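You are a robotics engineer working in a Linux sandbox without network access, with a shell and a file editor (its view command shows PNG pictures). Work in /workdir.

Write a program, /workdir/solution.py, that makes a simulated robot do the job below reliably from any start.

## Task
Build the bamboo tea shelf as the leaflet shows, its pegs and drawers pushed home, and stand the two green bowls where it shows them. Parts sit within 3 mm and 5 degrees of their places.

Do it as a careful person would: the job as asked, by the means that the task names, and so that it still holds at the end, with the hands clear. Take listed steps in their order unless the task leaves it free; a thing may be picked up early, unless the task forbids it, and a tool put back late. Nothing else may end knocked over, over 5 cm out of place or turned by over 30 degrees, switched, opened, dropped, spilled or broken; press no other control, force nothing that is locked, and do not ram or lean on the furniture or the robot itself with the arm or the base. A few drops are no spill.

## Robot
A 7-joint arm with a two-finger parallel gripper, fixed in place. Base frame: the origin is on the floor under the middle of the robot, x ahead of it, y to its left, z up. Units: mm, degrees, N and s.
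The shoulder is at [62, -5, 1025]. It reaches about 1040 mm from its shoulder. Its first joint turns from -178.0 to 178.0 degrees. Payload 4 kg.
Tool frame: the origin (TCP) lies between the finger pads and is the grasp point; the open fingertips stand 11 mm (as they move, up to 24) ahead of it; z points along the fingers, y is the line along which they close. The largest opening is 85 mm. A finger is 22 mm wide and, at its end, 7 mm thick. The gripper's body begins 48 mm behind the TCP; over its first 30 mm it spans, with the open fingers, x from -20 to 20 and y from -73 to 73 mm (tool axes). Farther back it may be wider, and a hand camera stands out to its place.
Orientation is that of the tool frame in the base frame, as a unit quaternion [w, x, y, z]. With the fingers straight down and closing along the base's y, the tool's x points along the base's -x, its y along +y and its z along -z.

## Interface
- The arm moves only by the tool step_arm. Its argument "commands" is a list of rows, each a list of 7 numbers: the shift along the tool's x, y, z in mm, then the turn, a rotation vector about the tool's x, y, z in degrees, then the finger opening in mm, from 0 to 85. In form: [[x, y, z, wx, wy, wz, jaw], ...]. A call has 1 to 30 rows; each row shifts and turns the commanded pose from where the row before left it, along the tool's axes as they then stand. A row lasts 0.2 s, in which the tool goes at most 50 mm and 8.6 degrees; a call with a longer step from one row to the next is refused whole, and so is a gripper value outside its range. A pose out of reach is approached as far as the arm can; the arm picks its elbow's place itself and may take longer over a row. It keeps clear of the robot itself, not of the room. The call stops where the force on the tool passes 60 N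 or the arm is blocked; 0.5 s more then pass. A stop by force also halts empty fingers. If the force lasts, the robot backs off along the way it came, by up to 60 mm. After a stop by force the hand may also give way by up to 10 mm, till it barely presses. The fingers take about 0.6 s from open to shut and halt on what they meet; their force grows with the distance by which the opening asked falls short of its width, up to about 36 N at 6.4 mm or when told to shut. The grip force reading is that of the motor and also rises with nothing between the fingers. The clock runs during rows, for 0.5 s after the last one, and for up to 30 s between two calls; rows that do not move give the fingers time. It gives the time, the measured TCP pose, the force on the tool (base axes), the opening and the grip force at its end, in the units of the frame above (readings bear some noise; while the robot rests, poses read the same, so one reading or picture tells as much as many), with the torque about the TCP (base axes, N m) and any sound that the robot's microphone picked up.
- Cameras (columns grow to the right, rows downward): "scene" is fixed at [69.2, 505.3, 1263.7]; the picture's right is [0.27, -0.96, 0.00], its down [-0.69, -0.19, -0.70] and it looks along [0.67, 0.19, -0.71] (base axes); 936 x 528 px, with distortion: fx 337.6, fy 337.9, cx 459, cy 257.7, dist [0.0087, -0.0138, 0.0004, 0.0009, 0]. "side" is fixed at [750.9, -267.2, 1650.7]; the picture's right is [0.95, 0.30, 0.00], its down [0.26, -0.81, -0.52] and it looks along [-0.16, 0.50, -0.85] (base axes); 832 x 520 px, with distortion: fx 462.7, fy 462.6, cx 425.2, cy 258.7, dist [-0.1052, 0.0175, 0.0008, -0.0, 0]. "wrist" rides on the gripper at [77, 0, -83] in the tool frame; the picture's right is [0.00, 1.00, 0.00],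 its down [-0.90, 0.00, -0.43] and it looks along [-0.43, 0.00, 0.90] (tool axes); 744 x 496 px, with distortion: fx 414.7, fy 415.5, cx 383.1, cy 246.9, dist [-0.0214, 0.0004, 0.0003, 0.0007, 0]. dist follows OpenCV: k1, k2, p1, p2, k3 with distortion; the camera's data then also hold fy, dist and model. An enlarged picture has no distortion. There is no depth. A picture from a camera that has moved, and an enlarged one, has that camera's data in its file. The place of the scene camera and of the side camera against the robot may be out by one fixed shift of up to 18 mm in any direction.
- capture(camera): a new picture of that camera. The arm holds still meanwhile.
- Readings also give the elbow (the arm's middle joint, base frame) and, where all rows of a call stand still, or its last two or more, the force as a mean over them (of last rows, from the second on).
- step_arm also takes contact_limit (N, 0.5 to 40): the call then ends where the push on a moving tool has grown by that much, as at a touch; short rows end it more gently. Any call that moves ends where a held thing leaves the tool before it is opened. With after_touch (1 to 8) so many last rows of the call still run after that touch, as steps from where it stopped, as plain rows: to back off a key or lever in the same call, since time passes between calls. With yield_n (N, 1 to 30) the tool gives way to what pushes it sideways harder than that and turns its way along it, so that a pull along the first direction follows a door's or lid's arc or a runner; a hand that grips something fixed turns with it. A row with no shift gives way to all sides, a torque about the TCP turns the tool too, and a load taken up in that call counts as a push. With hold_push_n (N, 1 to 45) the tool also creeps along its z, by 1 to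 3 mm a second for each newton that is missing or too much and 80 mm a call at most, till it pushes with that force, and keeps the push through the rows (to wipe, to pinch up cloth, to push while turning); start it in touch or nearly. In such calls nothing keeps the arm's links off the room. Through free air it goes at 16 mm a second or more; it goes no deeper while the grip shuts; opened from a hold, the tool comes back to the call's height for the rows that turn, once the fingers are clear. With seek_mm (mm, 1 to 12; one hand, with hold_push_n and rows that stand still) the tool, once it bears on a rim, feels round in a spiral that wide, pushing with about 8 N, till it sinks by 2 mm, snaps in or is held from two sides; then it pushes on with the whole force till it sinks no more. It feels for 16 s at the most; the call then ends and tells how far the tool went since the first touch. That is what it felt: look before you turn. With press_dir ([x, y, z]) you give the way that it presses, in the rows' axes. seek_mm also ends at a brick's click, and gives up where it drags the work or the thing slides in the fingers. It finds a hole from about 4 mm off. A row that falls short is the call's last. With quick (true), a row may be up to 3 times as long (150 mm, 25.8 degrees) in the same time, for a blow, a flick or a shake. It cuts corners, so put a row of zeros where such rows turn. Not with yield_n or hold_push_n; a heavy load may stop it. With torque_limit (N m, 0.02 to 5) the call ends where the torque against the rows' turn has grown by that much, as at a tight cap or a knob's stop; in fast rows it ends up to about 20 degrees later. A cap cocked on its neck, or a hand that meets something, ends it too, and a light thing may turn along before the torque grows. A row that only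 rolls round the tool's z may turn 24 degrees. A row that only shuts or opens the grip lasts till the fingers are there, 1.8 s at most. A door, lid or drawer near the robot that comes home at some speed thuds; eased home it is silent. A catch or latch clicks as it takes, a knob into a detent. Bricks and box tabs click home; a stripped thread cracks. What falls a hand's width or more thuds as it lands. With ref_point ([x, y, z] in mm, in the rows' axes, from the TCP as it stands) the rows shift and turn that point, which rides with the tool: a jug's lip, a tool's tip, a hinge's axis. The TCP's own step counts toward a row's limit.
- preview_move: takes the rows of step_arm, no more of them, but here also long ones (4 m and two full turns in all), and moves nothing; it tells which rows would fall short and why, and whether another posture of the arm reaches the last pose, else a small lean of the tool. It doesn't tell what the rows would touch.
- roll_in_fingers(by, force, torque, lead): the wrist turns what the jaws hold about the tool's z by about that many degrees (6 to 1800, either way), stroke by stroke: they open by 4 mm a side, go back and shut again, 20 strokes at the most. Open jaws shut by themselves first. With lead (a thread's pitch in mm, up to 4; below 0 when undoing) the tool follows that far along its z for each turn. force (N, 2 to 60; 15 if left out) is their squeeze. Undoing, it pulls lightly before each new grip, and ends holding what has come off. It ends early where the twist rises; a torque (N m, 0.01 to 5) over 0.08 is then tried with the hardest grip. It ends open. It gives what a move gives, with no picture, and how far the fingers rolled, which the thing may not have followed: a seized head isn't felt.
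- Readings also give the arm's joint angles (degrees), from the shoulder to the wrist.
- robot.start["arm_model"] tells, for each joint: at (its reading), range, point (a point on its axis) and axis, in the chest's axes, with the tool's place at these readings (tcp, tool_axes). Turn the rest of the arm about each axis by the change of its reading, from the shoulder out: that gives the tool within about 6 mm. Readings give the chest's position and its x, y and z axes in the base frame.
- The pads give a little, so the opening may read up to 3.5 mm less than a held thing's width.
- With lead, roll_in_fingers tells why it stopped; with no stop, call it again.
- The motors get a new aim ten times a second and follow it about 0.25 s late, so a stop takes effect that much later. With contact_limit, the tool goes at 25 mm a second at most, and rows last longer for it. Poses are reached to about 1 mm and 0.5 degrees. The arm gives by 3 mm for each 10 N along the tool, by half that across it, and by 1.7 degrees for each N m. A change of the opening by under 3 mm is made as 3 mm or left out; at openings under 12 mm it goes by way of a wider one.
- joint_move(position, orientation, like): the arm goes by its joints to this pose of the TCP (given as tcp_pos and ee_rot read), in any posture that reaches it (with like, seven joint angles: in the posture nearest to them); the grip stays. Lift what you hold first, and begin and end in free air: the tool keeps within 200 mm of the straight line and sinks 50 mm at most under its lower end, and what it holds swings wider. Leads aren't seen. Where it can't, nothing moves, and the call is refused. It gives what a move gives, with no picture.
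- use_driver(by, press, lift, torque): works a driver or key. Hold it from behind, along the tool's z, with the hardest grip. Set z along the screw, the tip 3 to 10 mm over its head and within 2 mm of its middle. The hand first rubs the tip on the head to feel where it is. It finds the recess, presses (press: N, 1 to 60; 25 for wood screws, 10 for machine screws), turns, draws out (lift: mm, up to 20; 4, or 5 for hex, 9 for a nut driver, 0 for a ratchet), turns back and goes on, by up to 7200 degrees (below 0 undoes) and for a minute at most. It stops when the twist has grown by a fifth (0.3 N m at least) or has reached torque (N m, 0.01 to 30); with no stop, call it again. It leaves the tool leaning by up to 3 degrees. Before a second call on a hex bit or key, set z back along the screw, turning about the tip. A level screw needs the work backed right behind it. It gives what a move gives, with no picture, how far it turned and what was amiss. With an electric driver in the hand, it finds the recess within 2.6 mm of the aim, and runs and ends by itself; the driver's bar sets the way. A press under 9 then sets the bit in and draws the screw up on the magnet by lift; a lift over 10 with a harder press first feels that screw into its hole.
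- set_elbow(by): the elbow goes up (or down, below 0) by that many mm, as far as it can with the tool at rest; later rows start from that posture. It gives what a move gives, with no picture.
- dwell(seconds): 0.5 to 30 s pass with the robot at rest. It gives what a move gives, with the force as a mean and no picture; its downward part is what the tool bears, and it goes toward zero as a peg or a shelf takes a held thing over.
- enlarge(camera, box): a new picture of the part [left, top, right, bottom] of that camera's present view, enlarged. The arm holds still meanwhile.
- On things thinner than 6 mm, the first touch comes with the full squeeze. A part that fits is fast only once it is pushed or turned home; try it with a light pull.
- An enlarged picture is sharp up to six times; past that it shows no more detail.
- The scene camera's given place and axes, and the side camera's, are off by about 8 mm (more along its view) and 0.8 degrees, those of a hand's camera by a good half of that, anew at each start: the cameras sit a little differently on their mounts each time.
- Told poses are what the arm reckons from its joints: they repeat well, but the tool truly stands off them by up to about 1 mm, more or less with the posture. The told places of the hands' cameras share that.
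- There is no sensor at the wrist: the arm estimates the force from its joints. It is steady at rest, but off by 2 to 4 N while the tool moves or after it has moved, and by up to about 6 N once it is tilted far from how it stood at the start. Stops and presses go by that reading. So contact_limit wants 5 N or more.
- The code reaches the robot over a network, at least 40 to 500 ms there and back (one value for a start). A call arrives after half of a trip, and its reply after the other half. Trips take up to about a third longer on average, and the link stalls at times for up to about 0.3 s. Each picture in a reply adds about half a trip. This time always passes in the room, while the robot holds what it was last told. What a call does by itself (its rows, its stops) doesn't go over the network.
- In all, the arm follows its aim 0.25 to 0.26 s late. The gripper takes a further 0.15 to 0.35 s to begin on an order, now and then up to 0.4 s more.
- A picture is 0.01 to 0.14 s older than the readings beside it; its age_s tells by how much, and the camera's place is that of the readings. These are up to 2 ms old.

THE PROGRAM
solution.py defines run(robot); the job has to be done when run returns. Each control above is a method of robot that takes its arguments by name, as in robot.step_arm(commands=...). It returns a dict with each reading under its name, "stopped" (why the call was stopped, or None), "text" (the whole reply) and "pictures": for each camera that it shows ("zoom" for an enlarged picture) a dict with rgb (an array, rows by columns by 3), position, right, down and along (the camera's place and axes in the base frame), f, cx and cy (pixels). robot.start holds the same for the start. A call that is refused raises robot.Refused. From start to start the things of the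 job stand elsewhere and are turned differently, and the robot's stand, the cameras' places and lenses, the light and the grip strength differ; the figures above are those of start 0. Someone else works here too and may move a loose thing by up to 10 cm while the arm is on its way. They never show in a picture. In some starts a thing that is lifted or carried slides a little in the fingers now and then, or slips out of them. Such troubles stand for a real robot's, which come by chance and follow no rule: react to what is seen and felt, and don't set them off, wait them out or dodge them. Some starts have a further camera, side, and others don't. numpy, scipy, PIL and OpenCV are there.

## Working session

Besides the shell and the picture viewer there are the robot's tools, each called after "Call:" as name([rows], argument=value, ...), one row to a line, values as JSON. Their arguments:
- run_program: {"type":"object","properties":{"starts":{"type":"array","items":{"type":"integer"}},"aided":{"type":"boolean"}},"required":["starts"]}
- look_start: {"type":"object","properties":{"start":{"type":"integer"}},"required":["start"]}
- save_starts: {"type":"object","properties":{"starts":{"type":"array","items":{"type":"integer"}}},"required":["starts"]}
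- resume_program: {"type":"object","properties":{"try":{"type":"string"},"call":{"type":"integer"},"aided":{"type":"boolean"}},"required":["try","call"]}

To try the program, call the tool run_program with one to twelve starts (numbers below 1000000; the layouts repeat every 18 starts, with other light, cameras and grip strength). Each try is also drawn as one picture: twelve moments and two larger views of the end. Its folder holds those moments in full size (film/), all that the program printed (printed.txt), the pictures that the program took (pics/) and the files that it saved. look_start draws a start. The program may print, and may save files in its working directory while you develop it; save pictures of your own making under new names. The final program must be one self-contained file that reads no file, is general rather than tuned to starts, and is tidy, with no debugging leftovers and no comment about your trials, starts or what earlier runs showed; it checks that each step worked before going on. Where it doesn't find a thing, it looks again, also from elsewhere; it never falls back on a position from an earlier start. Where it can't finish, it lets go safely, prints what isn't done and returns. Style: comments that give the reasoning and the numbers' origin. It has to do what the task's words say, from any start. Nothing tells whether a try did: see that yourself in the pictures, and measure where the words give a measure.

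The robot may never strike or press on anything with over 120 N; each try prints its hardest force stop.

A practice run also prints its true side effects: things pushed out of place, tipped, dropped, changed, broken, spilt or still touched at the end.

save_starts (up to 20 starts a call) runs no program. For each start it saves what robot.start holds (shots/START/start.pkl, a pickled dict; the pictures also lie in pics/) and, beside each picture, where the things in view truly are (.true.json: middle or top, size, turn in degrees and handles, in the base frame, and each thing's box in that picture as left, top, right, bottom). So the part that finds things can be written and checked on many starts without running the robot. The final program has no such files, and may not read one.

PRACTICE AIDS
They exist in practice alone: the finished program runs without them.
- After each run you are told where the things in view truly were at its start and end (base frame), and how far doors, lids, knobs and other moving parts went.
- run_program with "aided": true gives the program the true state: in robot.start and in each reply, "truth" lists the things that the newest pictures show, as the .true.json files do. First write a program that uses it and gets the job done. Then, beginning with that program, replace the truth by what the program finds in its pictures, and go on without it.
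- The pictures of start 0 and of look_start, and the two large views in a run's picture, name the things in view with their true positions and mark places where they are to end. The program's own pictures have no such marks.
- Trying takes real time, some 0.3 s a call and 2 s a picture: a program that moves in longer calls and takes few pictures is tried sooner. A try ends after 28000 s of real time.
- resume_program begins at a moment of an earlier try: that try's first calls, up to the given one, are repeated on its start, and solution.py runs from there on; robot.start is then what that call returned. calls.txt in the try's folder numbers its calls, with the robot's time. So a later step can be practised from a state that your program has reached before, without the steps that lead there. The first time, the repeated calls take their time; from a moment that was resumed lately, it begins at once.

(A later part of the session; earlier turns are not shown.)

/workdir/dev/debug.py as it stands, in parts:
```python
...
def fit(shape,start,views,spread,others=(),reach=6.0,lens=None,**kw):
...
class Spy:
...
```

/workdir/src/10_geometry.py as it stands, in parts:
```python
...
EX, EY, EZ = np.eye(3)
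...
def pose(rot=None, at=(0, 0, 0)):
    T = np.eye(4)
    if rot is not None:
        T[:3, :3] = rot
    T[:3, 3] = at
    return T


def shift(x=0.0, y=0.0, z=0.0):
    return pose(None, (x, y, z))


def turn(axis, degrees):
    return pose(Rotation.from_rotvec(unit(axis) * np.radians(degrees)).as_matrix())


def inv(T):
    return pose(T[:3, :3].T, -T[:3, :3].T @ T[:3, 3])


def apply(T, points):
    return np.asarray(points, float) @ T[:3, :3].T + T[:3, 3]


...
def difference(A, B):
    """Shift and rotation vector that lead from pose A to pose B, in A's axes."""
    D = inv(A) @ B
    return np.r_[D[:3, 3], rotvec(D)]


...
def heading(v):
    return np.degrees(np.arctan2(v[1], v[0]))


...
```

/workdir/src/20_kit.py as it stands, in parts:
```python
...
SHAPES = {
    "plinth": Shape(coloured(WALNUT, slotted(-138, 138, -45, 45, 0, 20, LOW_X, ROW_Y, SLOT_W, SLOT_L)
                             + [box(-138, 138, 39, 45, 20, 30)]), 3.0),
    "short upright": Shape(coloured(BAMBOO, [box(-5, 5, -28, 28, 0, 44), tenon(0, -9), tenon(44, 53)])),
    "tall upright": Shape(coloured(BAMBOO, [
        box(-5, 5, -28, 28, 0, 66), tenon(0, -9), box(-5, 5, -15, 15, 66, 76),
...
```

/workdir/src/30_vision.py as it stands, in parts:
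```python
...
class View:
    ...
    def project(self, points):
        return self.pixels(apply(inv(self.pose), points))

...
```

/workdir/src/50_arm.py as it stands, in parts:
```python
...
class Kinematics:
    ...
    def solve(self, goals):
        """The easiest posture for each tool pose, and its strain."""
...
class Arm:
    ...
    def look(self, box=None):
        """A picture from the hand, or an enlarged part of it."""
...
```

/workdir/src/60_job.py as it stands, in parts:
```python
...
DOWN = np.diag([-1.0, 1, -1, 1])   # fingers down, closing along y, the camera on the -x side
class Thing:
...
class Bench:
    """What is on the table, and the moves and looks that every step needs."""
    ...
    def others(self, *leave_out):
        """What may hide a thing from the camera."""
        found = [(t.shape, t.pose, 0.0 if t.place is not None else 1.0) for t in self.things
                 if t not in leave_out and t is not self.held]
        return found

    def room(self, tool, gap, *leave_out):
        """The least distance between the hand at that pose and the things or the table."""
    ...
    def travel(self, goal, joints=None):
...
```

```bash
cd /workdir && cat dev/build.sh dev/debug.py dev/exp1.py dev/lib.py dev/mont.py; cat src/00* 2>/dev/null
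```

```text
#!/bin/bash
cd /workdir; cat src/*.py "$@" > solution.py; python3 -m py_compile solution.py && echo built; date

import pickle, os, time as _time
_fit=fit; _count=[0]
def _overlay(view,shape,T,others):
    im=view.rgb.copy(); e=Edges(view,shape,T,list(others),3)
    if e.count:
        for a,w in zip(e.at,e.weight): cv2.circle(im,(int(a[0]*16),int(a[1]*16)),10,(255,0,0) if w>0.5 else (0,120,255),-1,cv2.LINE_AA,4)
    return im
def fit(shape,start,views,spread,others=(),reach=6.0,lens=None,**kw):
    T,s,n=_fit(shape,start,views,spread,others,reach,lens,**kw)
    if not _quiet[0]:
        name=next((k for k,v in SHAPES.items() if v is shape),'group').replace(' ','_')
        _count[0]+=1
        print(f'   fit{_count[0]:03d} {name} at {np.round(T[:3,3],1)} moved {np.round(difference(start,T),2)} share {s:.2f} n {n} pic {getattr(views[-1],"call",0)}')
        os.makedirs('fits',exist_ok=True)
        cv2.imwrite(f'fits/{_count[0]:03d}.jpg',_overlay(views[-1],shape,T,others)[:,:,::-1],[1,92])
    return T,s,n
_quiet=[False]
class Spy:
    def __init__(s,r): s._r=r; s.start=r.start; s.Refused=r.Refused; s.n=0; s.log=open('moves.txt','w')
    def __getattr__(s,k):
        f=getattr(s._r,k)
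        def g(**kw):
            s.n+=1
            try: r=f(**kw)
            except s.Refused as e:
                print(f'   [{s.n}] REFUSED',k,e); raise
            extra=[l for l in r['text'].split('\n') if not l.startswith(('time_s','tcp_pos','ee_rot','contact_force','wrist_torque','finger_gap','gripper_force','joint angles','elbow','chest','joints allow','taken','every row','stopped in row')) and 'times; it has' not in l]
            if extra: print(f'   [{s.n}] {k}:',extra)
            if r.get('stopped') and 'as much as was asked' not in r['stopped']: print(f'   [{s.n}] STOP',r['stopped'])
            s.log.write(f"{s.n} {k} rows={len(kw.get('commands',[]))} { {a:b for a,b in kw.items() if a in ('contact_limit','hold_push_n','seek_mm')} } t={r.get('time_s')} p={r.get('tcp_pos')} q={r.get('ee_rot')} F={r.get('contact_force')} M={r.get('wrist_torque')} gap={r.get('finger_gap')} gf={r.get('gripper_force')} j={r.get('joint angles')} {'STOP' if r.get('stopped') else ''}\n"); s.log.flush()
            if 'truth' in r: s.truth=r['truth']
            return r
        return g
_look=Arm.look
def _look2(self,box=None):
    v=_look(self,box); v.call=self.robot.n; return v
Arm.look=_look2
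np.set_printoptions(precision=2,suppress=True,linewidth=200)

def from_truth(B,truth):
    B.table=730.0
    for t in truth:
        n=t['name']; T=shift(*t['centre'])@turn(EZ,t['yaw'])
        k={'shelf plinth':'plinth','short upright':n,'tall upright':n,'long shelf board':'long board','short shelf board':'short board','locking peg':'peg','small tea drawer':'drawer','celadon tea bowl':'bowl'}.get(n)
        if k: B.things.append(Thing(k,T@shift(*-SHAPES[k].middle)))
def run(robot):
    robot=Spy(robot); B=Bench(robot); arm=B.arm
    from_truth(B,robot.start['truth'])
    get=lambda k:[t for t in B.things if t.kind==k and t.place is None]
    pl=get('plinth')[0]; views=[]
    for yaw,tilt in ((90,0),(180,25),(270,0),(180,-5),(90,30)):
        T=shift(*pl.pose[:3,3])@shift(z=20)@turn(EZ,heading(pl.pose[:3,1])+yaw)@turn(EY,tilt)@DOWN@shift(44,0,-155)
        B.travel(T); views.append(arm.look())
    pl.pose,s,n=fit(pl.shape,pl.pose,views,[10,10,10,.1,.1,3],B.others(pl),10,arm.lens); pl.place=np.eye(4)
    print('lens',difference(np.eye(4),arm.lens.fix))
    def pick(th,g):
        arm.jaw=g.opening
        B.travel(backed(th.pose@g.tool,80)); v=arm.look()
        th.pose,s,n=fit(th.shape,th.pose,[v],[5,5,1,.5,.5,3],B.others(th),5)
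        T=th.pose@g.tool
        arm.glide(backed(T,35)); print('descend',arm.move(T,step=5,contact_limit=10))
        arm.fingers(0); print('gap',arm.gap,arm.force)
        B.in_hand=inv(arm.tool)@th.pose; B.held=th
        arm.move(raised(arm.aim,15),step=4); arm.glide(raised(arm.aim,60))
    def held_fit(v):
        th=B.held
        T,s,n=fit(th.shape,v.tool@B.in_hand,[v],[2,2,2,2,2,2],[],3); B.in_hand=inv(v.tool)@T
    def base_fit(v,parts):
        for p in parts:
            p.pose,s,n=fit(p.shape,p.pose,[v],[2,2,1,.3,.3,1],B.others(p)+[(B.held.shape,v.tool@B.in_hand,1.0)],3)
    def insert(goal,depth,offs):
        for k,(dx,dy) in enumerate(offs):
            G=goal@shift(dx,dy)@inv(B.in_hand)
            arm.glide(raised(G,depth+2.5),step=5)
            print('  hover err',difference(raised(goal,depth+2.5),arm.tool@B.in_hand),arm.force)
            ok=arm.move(raised(G,-3),step=2,contact_limit=6)
            d=difference(goal,arm.tool@B.in_hand); print('  peck',k,dx,dy,ok,d,arm.force)
            if d[2]<1.5: break
            arm.move(raised(arm.aim,depth+2.5-d[2]),step=3)
        arm.move(raised(arm.aim,-4),step=1,rest=2); print('  press',difference(goal,arm.tool@B.in_hand),arm.force)
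        arm.move(raised(arm.aim,4),step=2,rest=2); print('  ease',difference(goal,arm.tool@B.in_hand),arm.force)
    def release(place):
        th=B.held; th.pose=arm.tool@B.in_hand; arm.fingers(72); B.held=None; th.place=place
        arm.glide(raised(arm.aim,80),rest=1); v=arm.look()
        th.pose=fit(th.shape,th.pose,[v],[2,2,1,1,1,2],B.others(th),3)[0]
        pl.pose=fit(pl.shape,pl.pose,[v],[2,2,1,.2,.2,1],B.others(pl),3)[0]
        print('RESULT',th.kind,difference(pl.pose@place,th.pose))
    offs=[(0,0),(0.7,0),(-0.7,0),(1.4,0),(-1.4,0),(0,0),(0.4,0.7),(-0.4,-0.7),(2,0),(-2,0)]
    ups=[]
    for x in LOW_X:
        th=max(get('short upright'),key=lambda t:(inv(pl.pose)@t.pose)[0,3])
        pick(th,Grip((0,0,20),180,0,56,74)); place=shift(x,ROW_Y,20)
        B.travel(raised(pl.pose@place@inv(B.in_hand),22)); v=arm.look(); held_fit(v); base_fit(v,[pl])
        insert(pl.pose@place,9,offs); release(place); ups.append(th)
    def board(kind,under,place,gx,gz,depth):
        th=get(kind)[0]
        pick(th,Grip((gx,0,gz),180,0,56,72))
        B.travel(pl.pose@place@shift(25,-70,110)@inv(B.in_hand)); v=arm.look(); held_fit(v); base_fit(v,[pl]+under)
        rel=np.array([difference(pl.pose@u.place,u.pose) for u in under]); print(rel)
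        goal=pl.pose@place@shift(*rel[:,:2].mean(0))
        arm.glide(raised(goal@inv(B.in_hand),110))
        insert(goal,depth,offs); release(place); return th
    lb=board('long board',ups,shift(0,ROW_Y,64),0,1,9)
    tall=[]
    for x in TALL_X:
        th=max(get('tall upright'),key=lambda t:(inv(pl.pose)@t.pose)[0,3])
        pick(th,Grip((0,0,40),180,0,56,74)); place=shift(x,ROW_Y,74)
        B.travel(raised(pl.pose@place@inv(B.in_hand),22)); v=arm.look(); held_fit(v); arm.look([283,170,483,303]); base_fit(v,[lb])
        insert(lb.pose@shift(x,0,10),9,offs); release(place); tall.append(th)
    board('short board',tall,shift(-30,ROW_Y,140),0,-3,34)
    T=pl.pose@shift(30,ROW_Y,155)@turn(EZ,180)@turn(EY,-30)@DOWN@shift(0,0,-79)
    B.travel(T); arm.look([283,180,483,313])
import glob,pickle,sys
for f in sorted(glob.glob('/workdir/src/*.py')): exec(compile(open(f).read(),f,'exec'),globals())
def q2T(q,p): return pose(Rotation.from_quat([q[1],q[2],q[3],q[0]]).as_matrix(),p)
def loadv(path,lens,gap=85):
    pic,tr,p,q=pickle.load(open(path+'.pkl','rb'))
    return View(pic,lens,q2T(q,p),gap)
def overlay(view,items,scale=1,others=(),res=False):
    im=cv2.resize(view.rgb,None,fx=scale,fy=scale,interpolation=cv2.INTER_CUBIC)
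    for k,(sh,T) in enumerate(items):
        e=Edges(view,sh,T,list(others)+[(s,t,0.0) for j,(s,t) in enumerate(items) if j!=k],4)
        if not e.count: continue
        for a,w in zip(e.at,e.weight):
            c=((a+0.5)*scale-0.5)*16
            cv2.circle(im,(int(c[0]),int(c[1])),14,(255,0,0) if w>0.5 else (0,120,255),-1,cv2.LINE_AA,4)
    return im
def save(path,ims,cols=2):
    h=max(i.shape[0] for i in ims);w=max(i.shape[1] for i in ims)
    M=np.zeros((h*((len(ims)+cols-1)//cols),w*cols,3),np.uint8)
    for k,i in enumerate(ims): M[k//cols*h:k//cols*h+i.shape[0],k%cols*w:k%cols*w+i.shape[1]]=i
    cv2.imwrite(path,M[:,:,::-1])
def edge_report(views,shape,T,others=(),reach=1.5):
    """least squares shift of every straight model edge, in mm"""
    acc={}
    for v in views:
        sc=v.f[0]/np.linalg.norm(apply(T,shape.middle)-v.pose[:3,3])
        e=Edges(v,shape,T,list(others),max(3,reach*sc))
        if not e.count: continue
        way=e.found[np.arange(e.count),np.argmax(e.strength*np.exp(-0.5*(e.found/(max(2,0.7*reach*sc)))**2),1)]
        J=np.array([e.offset(T@shift(*(0.01*a)))/0.01 for a in np.eye(3)]).T
        idx=cKDTree(shape.points).query(e.points)[1]
        for k,i in enumerate(idx):
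            ax=np.argmax(np.abs(shape.along[i]))
            if abs(shape.along[i][ax])<0.999 or e.weight[k]<0.25 or e.strength[k].max()<0.3: continue
            key=(ax,)+tuple(np.round(np.delete(shape.points[i],ax),2))
            acc.setdefault(key,{}).setdefault(id(v),[]).append(np.r_[np.delete(J[k],ax),way[k]]/e.scale[k])
    for key in sorted(acc):
        rows=np.array([np.median(r,0) for r in acc[key].values() if len(r)>=3])
        if not len(rows): continue
        A=rows[:,:2];x=np.linalg.solve(A.T@A+0.03*np.eye(2),A.T@rows[:,2])
        n=[a for i,a in enumerate('xyz') if i!=key[0]]
        print(f"along {'xyz'[key[0]]}: {n[0]}={key[1]:7.2f}{x[0]:+.2f} {n[1]}={key[2]:7.2f}{x[1]:+.2f} views {len(rows)} rms {np.sqrt(np.mean((A@x-rows[:,2])**2)):.2f}")
np.set_printoptions(precision=2,suppress=True,linewidth=160)
import sys
from PIL import Image
# usage: mont.py out cols scale files...
out,cols,sc=sys.argv[1],int(sys.argv[2]),float(sys.argv[3]); fs=sys.argv[4:]
ims=[]
for f in fs:
    rot=f.endswith('@r'); f=f[:-2] if rot else f
    im=Image.open(f).convert('RGB')
    if rot: im=im.rotate(180)
    ims.append(im.resize((int(im.width*sc),int(im.height*sc)),Image.LANCZOS))
w=max(i.width for i in ims);h=max(i.height for i in ims)
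M=Image.new('RGB',(w*cols,h*((len(ims)+cols-1)//cols)))
for i,im in enumerate(ims): M.paste(im,((i%cols)*w,(i//cols)*h))
M.save(out)
```

```bash
cd /workdir && ls runs/006_start1 runs/006_start1/pics | head -120; cat runs/006_start1/printed.txt | tail -120; cat dev/m4.py
```

```text
runs/006_start1:
calls.txt
film
film.png
fits
moves.txt
pics
printed.txt
solution.py

runs/006_start1/pics:
000_scene.json
000_scene.png
000_side.json
000_side.png
000_wrist.json
000_wrist.png
003_wrist.json
003_wrist.png
009_wrist.json
009_wrist.png
014_wrist.json
014_wrist.png
019_wrist.json
019_wrist.png
024_wrist.json
024_wrist.png
029_wrist.json
029_wrist.png
039_wrist.json
039_wrist.png
047_wrist.json
047_wrist.png
053_wrist.json
053_wrist.png
064_wrist.json
064_wrist.png
073_wrist.json
073_wrist.png
078_wrist.json
078_wrist.png
089_wrist.json
089_wrist.png
097_wrist.json
097_wrist.png
103_wrist.json
103_wrist.png
114_wrist.json
114_wrist.png
123_wrist.json
123_wrist.png
128_wrist.json
128_wrist.png
138_wrist.json
138_wrist.png
139_zoom.json
139_zoom.png
171_wrist.json
171_wrist.png
175_wrist.json
175_wrist.png
185_wrist.json
185_wrist.png
186_zoom.json
186_zoom.png
224_wrist.json
224_wrist.png
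229_wrist.json
229_wrist.png
239_wrist.json
239_wrist.png
248_wrist.json
248_wrist.png
251_zoom.json
251_zoom.png
gap 56.0 [ 0.2 -1.   0.5]
   fit013 short_upright at [ 526.7 -157.   771.9] moved [ 0.57  0.08  0.03 -0.21 -0.01  0.21] share 0.99 n 126 pic 71
   fit014 plinth at [518.5 -41.5 730.2] moved [-0.54 -1.15  0.47 -0.14  0.19  0.01] share 0.92 n 183 pic 71
  hover err [ 0.36 -0.16 -0.4  -0.14 -0.27  0.21] [ 1.2 -1.1 -0.2]
  peck 0 0 0 True [ 0.29  0.19 -1.2  -0.06 -0.02 -0.19] [ 0.4 -0.7  3.8]
   [74] step_arm: ['mean force: [-1.96, -0.02, 11.24]']
  press [ 0.44  0.53 -1.3  -0.14 -0.11 -0.19] [-1.8 -0.1 11.4]
   [75] step_arm: ['mean force: [1.31, -1.39, 3.65]']
  ease [ 0.44  0.65 -1.2   0.02 -0.11 -0.03] [ 1.3 -1.4  3.6]
   [76] step_arm: ['mean force: [0.89, -0.88, -0.25]']
   fit015 short_upright at [ 526.4 -156.9  747.7] moved [-0.24 -0.59 -0.61 -0.02 -1.   -0.2 ] share 0.96 n 134 pic 78
   fit016 plinth at [518.6 -42.  730.1] moved [ 0.54  0.14 -0.11 -0.1  -0.05 -0.03] share 0.96 n 287 pic 78
RESULT short upright [-0.33 -0.05 -1.78  0.1  -1.06 -0.2 ]
   fit017 long_board at [ 446.2 -254.   745.2] moved [-1.83  0.1  -0.82  0.07  0.14  0.55] share 0.96 n 275 pic 82
descend True
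   [85] step_arm: ['mean force: [1.65, 0.39, 0.78]']
gap 56.0 [1.8 0.5 0.5]
   fit018 long_board at [456.9 -67.2 904.3] moved [ 0.53 -0.06  0.1   0.09  0.08  0.15] share 1.00 n 156 pic 91
   fit019 plinth at [518.9 -41.7 730.4] moved [-0.29  0.21  0.22  0.14 -0.03  0.12] share 0.99 n 123 pic 91
   fit020 short_upright at [532.1  73.4 747.7] moved [0. 0. 0. 0. 0. 0.] share 0.00 n 0 pic 91
   fit021 short_upright at [529.5 -40.9 747.4] moved [-0.58  0.22 -0.15 -0.05  0.01  0.01] share 0.98 n 66 pic 91
   fit022 short_upright at [ 527.6 -157.2  747.8] moved [ 0.18  1.2   0.15 -0.01  0.22  0.41] share 0.87 n 26 pic 91
[[-0.43  1.39 -3.36 -0.17 -0.54  0.2 ]
 [-1.1   0.7  -3.   -0.22 -0.8  -0.14]
 [ 0.18  0.74 -1.93 -0.04 -0.82  0.09]]
  hover err [ 0.05 -0.18  0.68 -0.17  0.1   0.18] [ 0.3 -1.7 -0.5]
  peck 0 0 0 True [-0.44 -0.14 -1.22 -0.    0.1   0.1 ] [ 0.6 -1.2  1.3]
   [95] step_arm: ['mean force: [-2.27, -2.03, 8.8]']
  press [ 0.25  0.37 -1.32 -0.    0.1   0.1 ] [-2.2 -2.   8.8]
   [96] step_arm: ['mean force: [0.82, -1.23, 2.94]']
  ease [ 0.08  0.4  -1.22  0.08  0.02  0.1 ] [ 0.5 -1.3  3. ]
   [97] step_arm: ['mean force: [0.65, -0.6, 1.57]']
   fit023 long_board at [529.1 -41.2 793.2] moved [-0.7  -0.84  0.04 -0.18 -0.06  0.01] share 0.95 n 267 pic 99
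   fit024 plinth at [519.  -41.2 729. ] moved [-0.53  0.11 -1.39  0.03 -0.19  0.04] share 1.00 n 150 pic 99
RESULT long board [-0.31  0.43  0.21 -0.13  0.15  0.07]
   fit025 tall_upright at [488.7 317.3 747.3] moved [-1.29  0.69 -0.16  0.32  0.72  2.41] share 0.73 n 229 pic 103
descend True
   [106] step_arm: ['mean force: [1.52, -0.63, 0.73]']
gap 56.4 [ 1.5 -0.6  0.9]
   fit026 tall_upright at [528.9  46.6 827.8] moved [ 2.4   0.03  1.75  0.08 -1.97  0.06] share 0.85 n 137 pic 112
   fit027 long_board at [530.1 -41.7 793.3] moved [ 0.47  0.98  0.05 -0.01  0.05  0.  ] share 0.97 n 86 pic 112
  hover err [-0.06 -0.34  0.29 -0.13 -0.04 -0.08] [ 0.2 -0.1  0.2]
  peck 0 0 0 False [ 0.66  0.66  1.69 -0.05 -0.28  0.16] [ 0.1 -0.5  0.5]
  hover err [ 0.39  0.44 -0.21  0.04 -0.2   0.24] [ 1.   0.2 -1. ]
  peck 1 0.7 0 False [ 0.97  1.05  1.79  0.03 -0.2   0.08] [0.3 1.1 0.6]
  hover err [-0.1   0.13 -0.51  0.04 -0.2   0.24] [ 0.5  0.2 -0.1]
  peck 2 -0.7 0 False [ 0.76  0.86  1.69 -0.05 -0.28  0.08] [0.2 0.  1.4]
  hover err [ 2.06  0.58 -0.1  -0.06  0.53 -0.24] [ 1.3  0.4 -1.1]
  peck 3 1.4 0 False [ 1.62  0.99  1.69 -0.14  0.45 -0.16] [1.1 0.1 0.8]
  hover err [-1.65  0.06 -0.42 -0.21  0.04 -0.08] [ 1.6  0.2 -1.4]
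  peck 4 -1.4 0 False [-1.29  0.47  9.87 -0.13  0.12 -0.08] [1.1 0.1 0.4]
  hover err [ 0.76  0.58 -0.41 -0.13  0.12 -0.08] [ 0.9  0.2 -1. ]
  peck 5 0 0 False [ 1.02  0.19  1.69 -0.13 -0.04  0.08] [ 0.4 -0.6  1. ]
  hover err [ 1.16  0.78 -0.21 -0.13  0.12 -0.08] [ 0.1 -0.6 -0.9]
  peck 6 0.4 0.7 False [ 0.94  1.48  1.79 -0.13  0.12 -0.08] [0.4 0.  0.7]
  hover err [ 0.28 -0.53 -0.71 -0.13  0.12 -0.16] [ 1.1  0.3 -0.8]
  peck 7 -0.4 -0.7 False [ 0.7   0.59  1.49  0.28 -0.12  0.24] [ 1.  -0.6  0.6]
   [137] step_arm: ['mean force: [-0.83, -0.87, 7.68]']
  press [ 0.58  0.47  1.39  0.36 -0.2   0.24] [-0.9 -0.8  8. ]
   [138] step_arm: ['mean force: [0.58, -0.63, 0.65]']
  ease [ 0.42  0.11  1.59  0.2  -0.04  0.24] [ 0.5 -0.6  0.5]
   [139] step_arm: ['mean force: [0.36, -0.23, 0.16]']
   fit028 tall_upright at [531.3  50.4 805.3] moved [-2.66 -0.3  -0.07 -0.16  0.9  -0.85] share 0.75 n 230 pic 141
   fit029 plinth at [520.4 -41.7 729.4] moved [ 0.51  1.46  0.42 -0.02  0.05 -0.07] share 1.00 n 85 pic 141
RESULT tall upright [-2.56 -0.48  1.6  -0.09  1.02 -0.47]
   fit030 tall_upright at [488.9 363.5 747.2] moved [-1.54  0.88 -0.33  0.34  0.72  2.62] share 0.76 n 229 pic 145
descend True
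   [148] step_arm: ['mean force: [0.04, -0.4, -0.06]']
gap 56.4 [-0.2 -0.3 -0.2]
   fit031 tall_upright at [528.9 -74.2 828.1] moved [ 2.58  0.15  2.12  0.   -1.97 -0.25] share 0.83 n 138 pic 154
   fit032 long_board at [528.6 -42.4 793.9] moved [ 0.79 -1.52  0.64  0.08 -0.08 -0.29] share 0.98 n 104 pic 154
  hover err [-0.3  -0.52 -0.51  0.06  0.05  0.11] [-0.5 -1.1  1.3]
  peck 0 0 0 False [ 0.51  0.66  1.7   0.31 -0.19  0.43] [-0.1 -0.9  1.9]
  hover err [ 0.5   0.05 -0.81 -0.19  0.12 -0.05] [-1.  -0.3 -0.2]
  peck 1 0.7 0 False [0.78 0.9  1.79 0.14 0.13 0.27] [ 0.4 -0.1  1.9]
  hover err [-0.51 -0.23 -0.51  0.06  0.05 -0.05] [-0.4 -1.4 -1.6]
  peck 2 -0.7 0 False [-0.32 -0.21  7.79  0.14  0.13 -0.05] [-0.4 -1.2  0.6]
  hover err [ 1.5   0.04  0.1  -0.03  0.13 -0.05] [-0.6 -0.2 -1.4]
  peck 3 1.4 0 False [ 1.37  0.32  7.89  0.14  0.13 -0.05] [-0.7 -0.1  1. ]
  hover err [-0.91 -0.04 -1.01  0.06  0.05 -0.05] [-0.6 -0.8 -0.8]
  peck 4 -1.4 0 False [-0.94 -0.11  7.58  0.06  0.05 -0.05] [-1.  -0.7  0.7]
  hover err [ 0.68  0.6  -0.61  0.06  0.05 -0.05] [-0.6 -0.6 -1.1]
  peck 5 0 0 False [ 0.08 -0.31  7.69  0.14  0.13 -0.05] [-0.6 -0.7  0.6]
  hover err [ 0.49  0.71 -0.31 -0.03  0.13 -0.05] [-0.9 -1.2  0.6]
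  peck 6 0.4 0.7 False [ 0.54  0.82  7.89  0.06  0.05 -0.05] [-0.9 -1.1  1. ]
  hover err [ 0.   -0.52 -0.61  0.05  0.05 -0.21] [-0.7 -1.5 -1.5]
  peck 7 -0.4 -0.7 False [-0.12 -0.41  7.79  0.14  0.13 -0.05] [-0.2 -0.9  0.8]
  hover err [ 1.52  0.01  0.1   0.05  0.21 -0.21] [0.2 0.2 0.6]
  peck 8 2 0 False [ 0.87  0.01  7.79  0.14  0.13 -0.05] [0.4 0.2 1.4]
  hover err [-2.29 -0.24  0.08 -0.03  0.13 -0.05] [-0.2 -1.  -1.7]
  peck 9 -2 0 False [-2.13  0.15  7.48  0.14  0.13 -0.05] [ 0.2 -0.7  0.4]
   [186] step_arm: ['mean force: [-0.33, 0.22, 0.03]']
  press [-1.84 -0.23  8.08  0.05  0.05 -0.21] [-0.2  0.2  0.1]
   [187] step_arm: ['mean force: [-0.06, 0.11, -1.12]']
  ease [-1.86 -0.12 11.58  0.05  0.05 -0.21] [ 0.1  0.  -1.5]
   [188] step_arm: ['mean force: [0.3, -0.01, -0.7]']
   fit033 tall_upright at [527.9 -68.7 813.8] moved [-1.91  0.03 -1.55 -1.07 -0.47  1.38] share 0.45 n 230 pic 190
   fit034 plinth at [519.  -42.1 729.7] moved [ 0.4  -1.42  0.3  -0.   -0.01 -0.06] share 0.95 n 151 pic 190
RESULT tall upright [-3.77 -0.28 10.16 -1.06 -0.33  1.08]
   fit035 short_board at [ 407.8 -345.2  745.6] moved [-1.21 -0.07 -0.45  0.02  0.13  0.57] share 0.98 n 220 pic 194
descend True
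   [197] step_arm: ['mean force: [-0.54, -0.74, -0.52]']
gap 56.0 [-0.4 -0.6 -0.5]
   [202] step_arm: ['mean force: [0.15, -0.45, -1.01]']
   fit036 short_board at [457.3 -37.6 979.9] moved [ 1.07 -0.25 -0.5   0.42  0.06  0.1 ] share 1.00 n 131 pic 203
   fit037 plinth at [519.8 -42.1 729.7] moved [-0.    0.81  0.01  0.01 -0.    0.09] share 1.00 n 4 pic 203
   fit038 tall_upright at [532.9  49.5 805.3] moved [ 0.91  1.67  0.02 -0.01  0.01 -0.09] share 0.10 n 31 pic 203
   fit039 tall_upright at [527.3 -67.2 813.9] moved [-1.53 -0.62  0.04 -0.02 -0.17 -1.03] share 0.22 n 147 pic 203
[[-2.01  1.86  1.31 -0.11  1.04 -0.59]
 [-5.28 -1.76 10.2  -1.09 -0.5  -0.05]]
  hover err [-0.02  0.18  1.83  0.18 -0.29  0.12] [0.1 0.4 2.3]
  peck 0 0 0 True [-0.51 -0.05 -2.27  0.18 -0.29 -0.04] [-0.2  0.1  3.3]
   [207] step_arm: ['mean force: [-0.21, 0.45, 3.15]']
  press [-0.12 -0.28 -6.67  0.1  -0.21 -0.04] [-0.2  0.4  2.9]
   [208] step_arm: ['mean force: [-0.86, 0.34, -0.39]']
  ease [-0.4  -0.49 -3.38  0.02  0.03  0.12] [-0.9  0.3 -0.4]
   [209] step_arm: ['mean force: [-0.86, 0.33, -0.12]']
   fit040 short_board at [527.5 -11.3 866.9] moved [ 2.68 -1.8   0.47 -0.02 -1.   -0.06] share 0.30 n 138 pic 211
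   fit041 plinth at [519.8 -42.1 729.7] moved [ 0.   -0.06  0.    0.   -0.   -0.06] share 0.54 n 69 pic 211
RESULT short board [-1.36 -2.21 -2.91 -0.   -0.97  0.12]
exec(open('/workdir/dev/lib.py').read())
D='/workdir/runs/005_start1/'
L=Lens(); L.fix=pickle.load(open('/tmp/fix5.pkl','rb'))
def edges1d(v,T,a,b,n=None):
    a=np.array(a,float);b=np.array(b,float);n=int(np.linalg.norm(b-a)/0.05)
    P=a+np.linspace(0,1,n)[:,None]*(b-a); ax=np.argmax(np.abs(b-a)); side=np.eye(3)[1-ax]
    pr=np.mean([v.sample(v.smooth,v.project(apply(T,P+s*side))[:,None])[:,0] for s in np.linspace(-3,3,7)],0)
    g=np.linalg.norm(ndimage.gaussian_filter1d(pr,3,0,order=1),axis=1)
    k=[i for i in range(12,n-12) if g[i]==g[i-12:i+13].max() and g[i]>0.12*g.max()]
    return np.round(P[k,ax],2)
for name,f,T0,Lh,xs in [('long board','lb_t_z',shift(447,-254,746),135,0),('long board','lb_t',shift(447,-254,746),135,0),('short board','sb_t_z',shift(408,-345,746),93,59),('plinth','plinth0',shift(519,-42,730)@turn(EZ,-95.5),143,0)]:
    v=loadv(D+f,L); T,s,n=fit(SHAPES[name],T0@turn(EZ,4.5),[v],[5,5,5,1,1,3],reach=4); z=20 if name=='plinth' else 10;y=10.5*(z==20)
    print(name,s,T[:3,3],edges1d(v,T,[-Lh,y,z],[Lh,y,z]),edges1d(v,T,[xs,-50,z],[xs,50,z]))
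v=loadv(D+'lb_m_z',L);T=shift(446.6,-254.4,746.5)@turn(EZ,4.5);print(edges1d(v,T,[-20,0,10],[40,0,10]),edges1d(v,T,[0,-25,10],[0,30,10]))
# leaflet plan view
pic=pickle.load(open('/workdir/runs/003_start1/L_above.pkl','rb'))[0]; im=pic['rgb'][::-1,::-1].copy()
g=cv2.GaussianBlur(im.astype(np.float32).mean(2),(0,0),1)
m=(g<90).astype(np.uint8); m=cv2.morphologyEx(m,cv2.MORPH_OPEN,np.ones((5,5))); n,lab,st,_=cv2.connectedComponentsWithStats(m); k=lab[320,350]
c=cv2.convexHull(np.argwhere(lab==k)[:,::-1].astype(np.float32)); q=cv2.approxPolyDP(c,8,True)[:,0]; print(q)
q=np.array(sorted(q,key=lambda p:(p[1]>240,p[0])),np.float32)
H=cv2.getPerspectiveTransform(q,np.float32([[0,0],[276,0],[0,90],[276,90]])*5+20)
R=cv2.warpPerspective(im,H,(1420,490),flags=cv2.INTER_CUBIC).astype(np.float32)
gm=(R[...,1]-R[...,0]>8).astype(np.uint8); gm=cv2.morphologyEx(gm,cv2.MORPH_CLOSE,np.ones((9,9)))
for c in cv2.findContours(gm,0,1)[0]:
    if len(c)>200: (x,y),ax,_=cv2.fitEllipse(c); print('bowl',(x-20)/5-138,45-(y-20)/5,np.array(ax)/5)
def lines(pr,f):
    pr=ndimage.gaussian_filter1d(pr,1.2); return np.round([f(i) for i in range(5,len(pr)-5) if pr[i]==pr[i-5:i+6].min() and pr[i]<0.8*pr[i-5:i+6].max()],1)
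for y in (10.5,22,35,-26): r=int(20+(45-y)*5); print(y,lines(R[r-3:r+4].mean((0,2)),lambda i:(i-20)/5-138))
for x in (-60,-90,-103,-75,-57.5): r=int(20+(x+138)*5); print(x,lines(R[:,r-3:r+4].mean((1,2)),lambda i:45-(i-20)/5))
```

View /workdir/start0/pics/000_side.png

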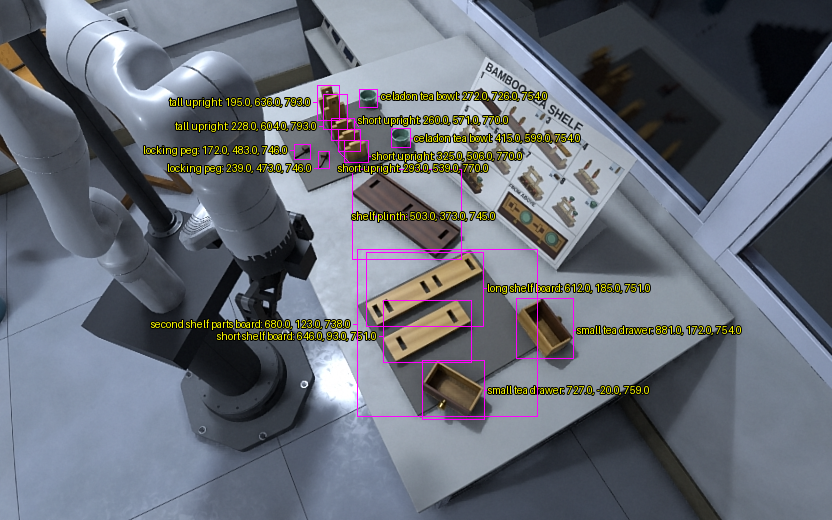

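```bash
cd /workdir && P=runs/006_start1/pics && python3 dev/mont.py /tmp/a.png 2 1 $P/128_wrist.png $P/138_wrist.png $P/139_zoom.png $P/171_wrist.png $P/029_wrist.png $P/039_wrist.png; cat $P/139_zoom.json; cat $P/138_wrist.json
```

```text
{"position": [526.3, -28.2, 968.4], "right": [-0.9998, 0.0192, -0.0074], "down": [0.0141, 0.9017, 0.4321], "along": [0.0151, 0.4319, -0.9018], "f": 1539.5, "cx": 372.4, "cy": 288.8, "age_s": 0.121}{"position": [526.2, -28.2, 968.3], "right": [-0.9998, 0.0193, -0.0075], "down": [0.0141, 0.9017, 0.4321], "along": [0.0151, 0.4319, -0.9018], "f": 414.7, "cx": 383.1, "cy": 246.9, "fy": 415.5, "dist": [-0.0214, 0.0004, 0.0003, 0.0007, 0], "model": "radial", "age_s": 0.1}
```

View /tmp/a.png

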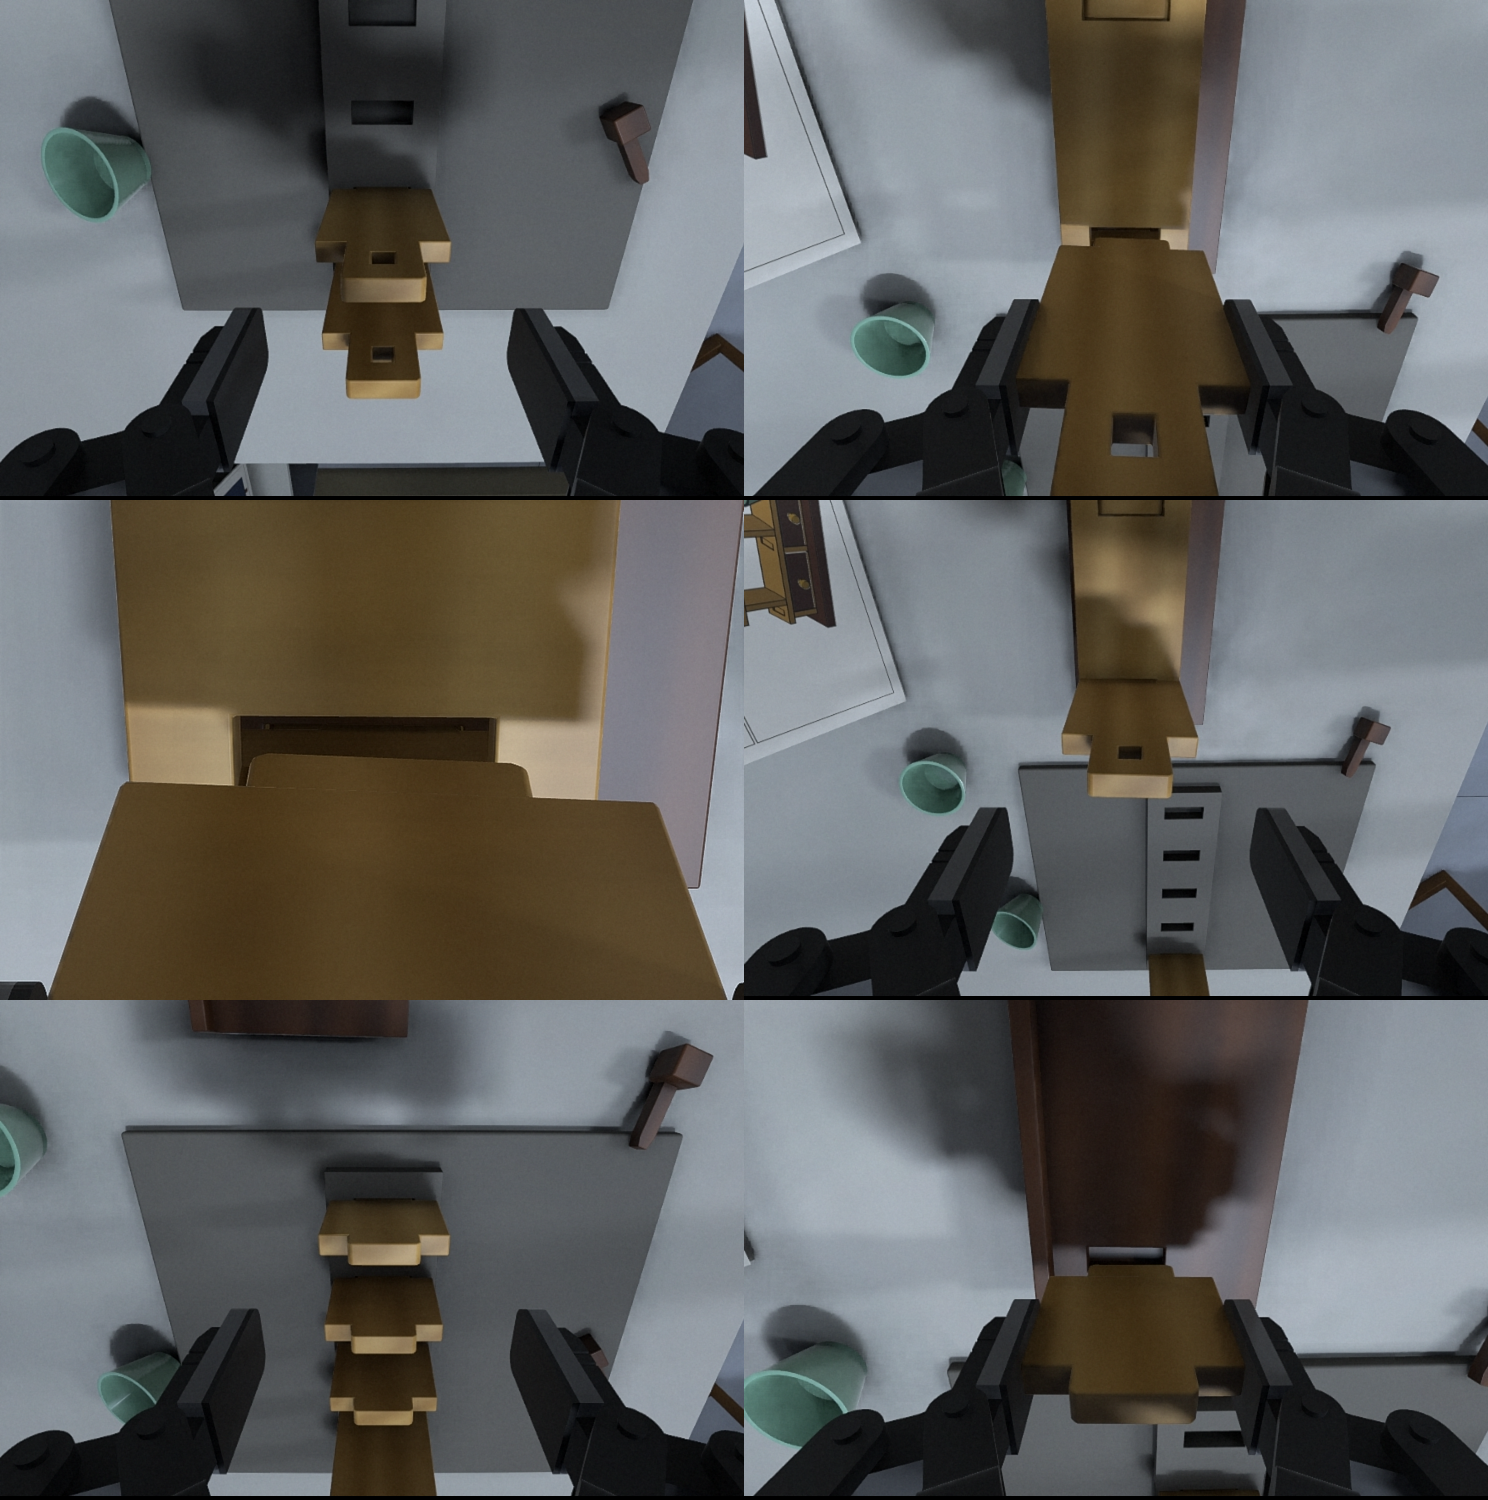

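```bash
cd /workdir && cat > dev/exp2.py <<'EOF'

def from_truth(B,truth):
    B.table=730.0
    for t in truth:
        n=t['name']; T=shift(*t['centre'])@turn(EZ,t['yaw'])
        k={'shelf plinth':'plinth','short upright':n,'tall upright':n,'long shelf board':'long board','short shelf board':'short board','locking peg':'peg','small tea drawer':'drawer','celadon tea bowl':'bowl'}.get(n)
        if k: B.things.append(Thing(k,T@shift(*-SHAPES[k].middle)))
def run(robot):
    robot=Spy(robot); B=Bench(robot); arm=B.arm
    from_truth(B,robot.start['truth'])
    get=lambda k:[t for t in B.things if t.kind==k and t.place is None]
    pl=get('plinth')[0]; views=[]
    for yaw,tilt in ((90,0),(180,25),(270,0),(180,-5),(90,30)):
        T=shift(*pl.pose[:3,3])@shift(z=20)@turn(EZ,heading(pl.pose[:3,1])+yaw)@turn(EY,tilt)@DOWN@shift(44,0,-155)
        B.travel(T); views.append(arm.look())
    pl.pose,s,n=fit(pl.shape,pl.pose,views,[10,10,10,.1,.1,3],B.others(pl),10,arm.lens); pl.place=np.eye(4)
    print('lens',difference(np.eye(4),arm.lens.fix)); pickle.dump(arm.lens.fix,open('fix.pkl','wb'))
    su=max(get('short upright'),key=lambda t:(inv(pl.pose)@t.pose)[0,3])
    tu=min(get('tall upright'),key=lambda t:(inv(pl.pose)@t.pose)[0,3])
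    for th,base,h in ((su,180,25),(tu,0,50)):
        for dy,tilt in ((0,-40),(25,-40),(-25,-40),(50,-35),(-50,-35),(0,-10),(0,25)):
            C=th.pose@shift(z=h)@turn(EZ,base+dy)@turn(EY,tilt)@DOWN@shift(77-0.429*210,0,-83+0.903*210)
            T=th.pose@shift(z=h)@turn(EZ,base+dy)@turn(EY,tilt)@DOWN@shift(-(77-0.429*210),0,-(-83+0.903*210))
            q,c=arm.kinematics.solve(T)
            print(th.kind,dy,tilt,c,B.room(T,85))
            if not np.isfinite(c[0]) or B.room(T,85)<12: continue
            try: B.travel(T,q[0])
            except Exception as e: print(e); continue
            v=arm.look()
            p=v.project(apply(th.pose,th.shape.corners)); c=(p.min(0)+p.max(0))/2; r=(p.max(0)-p.min(0)).max()/2+10
            arm.look(np.clip([c[0]-1.2*r,c[1]-r,c[0]+1.2*r,c[1]+r],0,[743,495,743,495]))
            print('   at call',robot.n, np.round(th.pose[:3,3],1), heading(th.pose[:3,0]))
EOF
sed -i "s/'every row','stopped in row'/'every row','stopped in row','mean force'/" dev/debug.py; dev/build.sh dev/debug.py dev/exp2.py
```

```text
built
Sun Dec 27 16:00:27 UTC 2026
```

Call:
run_program(starts=[1], aided=true)

```text
start 1: the program ran to its end; ended at 116 s after 71 calls; force stops 0; side effects: none; picture: runs/007_start1/film.png
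truly, at the start (base frame, mm): shelf plinth middle [520.0, -42.0, 745.0], turned -91.0 degrees; short upright middle [488.0, 270.0, 770.0], turned -90.0 degrees; short upright middle [488.0, 224.0, 770.0], turned -90.0 degrees; short upright middle [488.0, 178.0, 770.0], turned -90.0 degrees; tall upright middle [488.0, 362.0, 793.0], turned -90.0 degrees; tall upright middle [488.0, 316.0, 793.0], turned -90.0 degrees; long shelf board middle [448.0, -254.0, 751.0], turned 4.0 degrees; short shelf board middle [409.0, -345.0, 751.0], turned 4.0 degrees; locking peg middle [350.0, 288.0, 746.0], turned 122.0 degrees; small tea drawer middle [390.0, -481.0, 759.0], turned 92.0 degrees; locking peg middle [352.0, 124.0, 743.0], turned 71.0 degrees; small tea drawer middle [596.0, -454.0, 759.0], turned 101.0 degrees; celadon tea bowl middle [639.0, 299.0, 750.0], turned -14.0 degrees; celadon tea bowl middle [683.0, 143.0, 746.0], turned 22.0 degrees; second shelf parts board middle [454.0, -345.0, 738.0], turned -86.0 degrees; shelf leaflet middle [805.0, -125.0, 863.0], turned -87.0 degrees
truly, at the end (base frame, mm): shelf plinth middle [520.0, -42.0, 745.0], turned -91.0 degrees; short upright middle [488.0, 270.0, 770.0], turned -90.0 degrees; short upright middle [488.0, 224.0, 770.0], turned -90.0 degrees; short upright middle [488.0, 178.0, 770.0], turned -90.0 degrees; tall upright middle [488.0, 362.0, 793.0], turned -90.0 degrees; tall upright middle [488.0, 316.0, 793.0], turned -90.0 degrees; long shelf board middle [448.0, -254.0, 751.0], turned 4.0 degrees; short shelf board middle [409.0, -345.0, 751.0], turned 4.0 degrees; locking peg middle [350.0, 288.0, 746.0], turned 122.0 degrees; small tea drawer middle [390.0, -481.0, 759.0], turned 92.0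 degrees; locking peg middle [352.0, 124.0, 743.0], turned 71.0 degrees; small tea drawer middle [596.0, -454.0, 759.0], turned 101.0 degrees; celadon tea bowl middle [639.0, 299.0, 750.0], turned -14.0 degrees; celadon tea bowl middle [683.0, 143.0, 746.0], turned 22.0 degrees; first shelf parts board middle [478.0, 270.0, 739.0], turned -90.0 degrees
   fit001 plinth at [519.2 -42.2 729.9] moved [ 0.19 -0.78 -0.12  0.18  0.09  0.3 ] share 0.90 n 1835 pic 19
lens [-2.58  0.9  -0.61 -0.14  0.42 -0.83]
short upright 0 -40 [0.] 30.0
   at call 24 [488. 178. 748.] -89.99999999999999
short upright 25 -40 [0.01] 30.0
   at call 28 [488. 178. 748.] -89.99999999999999
short upright -25 -40 [0.] 30.0
   at call 33 [488. 178. 748.] -89.99999999999999
short upright 50 -35 [0.01] 30.0
   at call 38 [488. 178. 748.] -89.99999999999999
short upright -50 -35 [2.23] 30.0
   at call 43 [488. 178. 748.] -89.99999999999999
short upright 0 -10 [0.] 30.0
   at call 48 [488. 178. 748.] -89.99999999999999
short upright 0 25 [0.01] 30.0
   at call 53 [488. 178. 748.] -89.99999999999999
tall upright 0 -40 [inf] 30.0
tall upright 25 -40 [0.2] 30.0
   at call 58 [488.  362.  747.5] -89.99999999999999
tall upright -25 -40 [inf] 30.0
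tall upright 50 -35 [0.] 30.0
   at call 62 [488.  362.  747.5] -89.99999999999999
tall upright -50 -35 [inf] 30.0
tall upright 0 -10 [0.] 30.0
   at call 67 [488.  362.  747.5] -89.99999999999999
tall upright 0 25 [0.01] 30.0
   at call 71 [488.  362.  747.5] -89.99999999999999
```

```bash
cd /workdir && P=runs/007_start1/pics && ls $P/*zoom.png && python3 dev/mont.py /tmp/a.png 3 0.7 $(ls $P/*zoom.png | sed 's/$/@r/')
```

```text
runs/007_start1/pics/030_zoom.png
runs/007_start1/pics/034_zoom.png
runs/007_start1/pics/040_zoom.png
runs/007_start1/pics/047_zoom.png
runs/007_start1/pics/053_zoom.png
runs/007_start1/pics/059_zoom.png
runs/007_start1/pics/065_zoom.png
runs/007_start1/pics/071_zoom.png
runs/007_start1/pics/075_zoom.png
runs/007_start1/pics/081_zoom.png
runs/007_start1/pics/086_zoom.png
```

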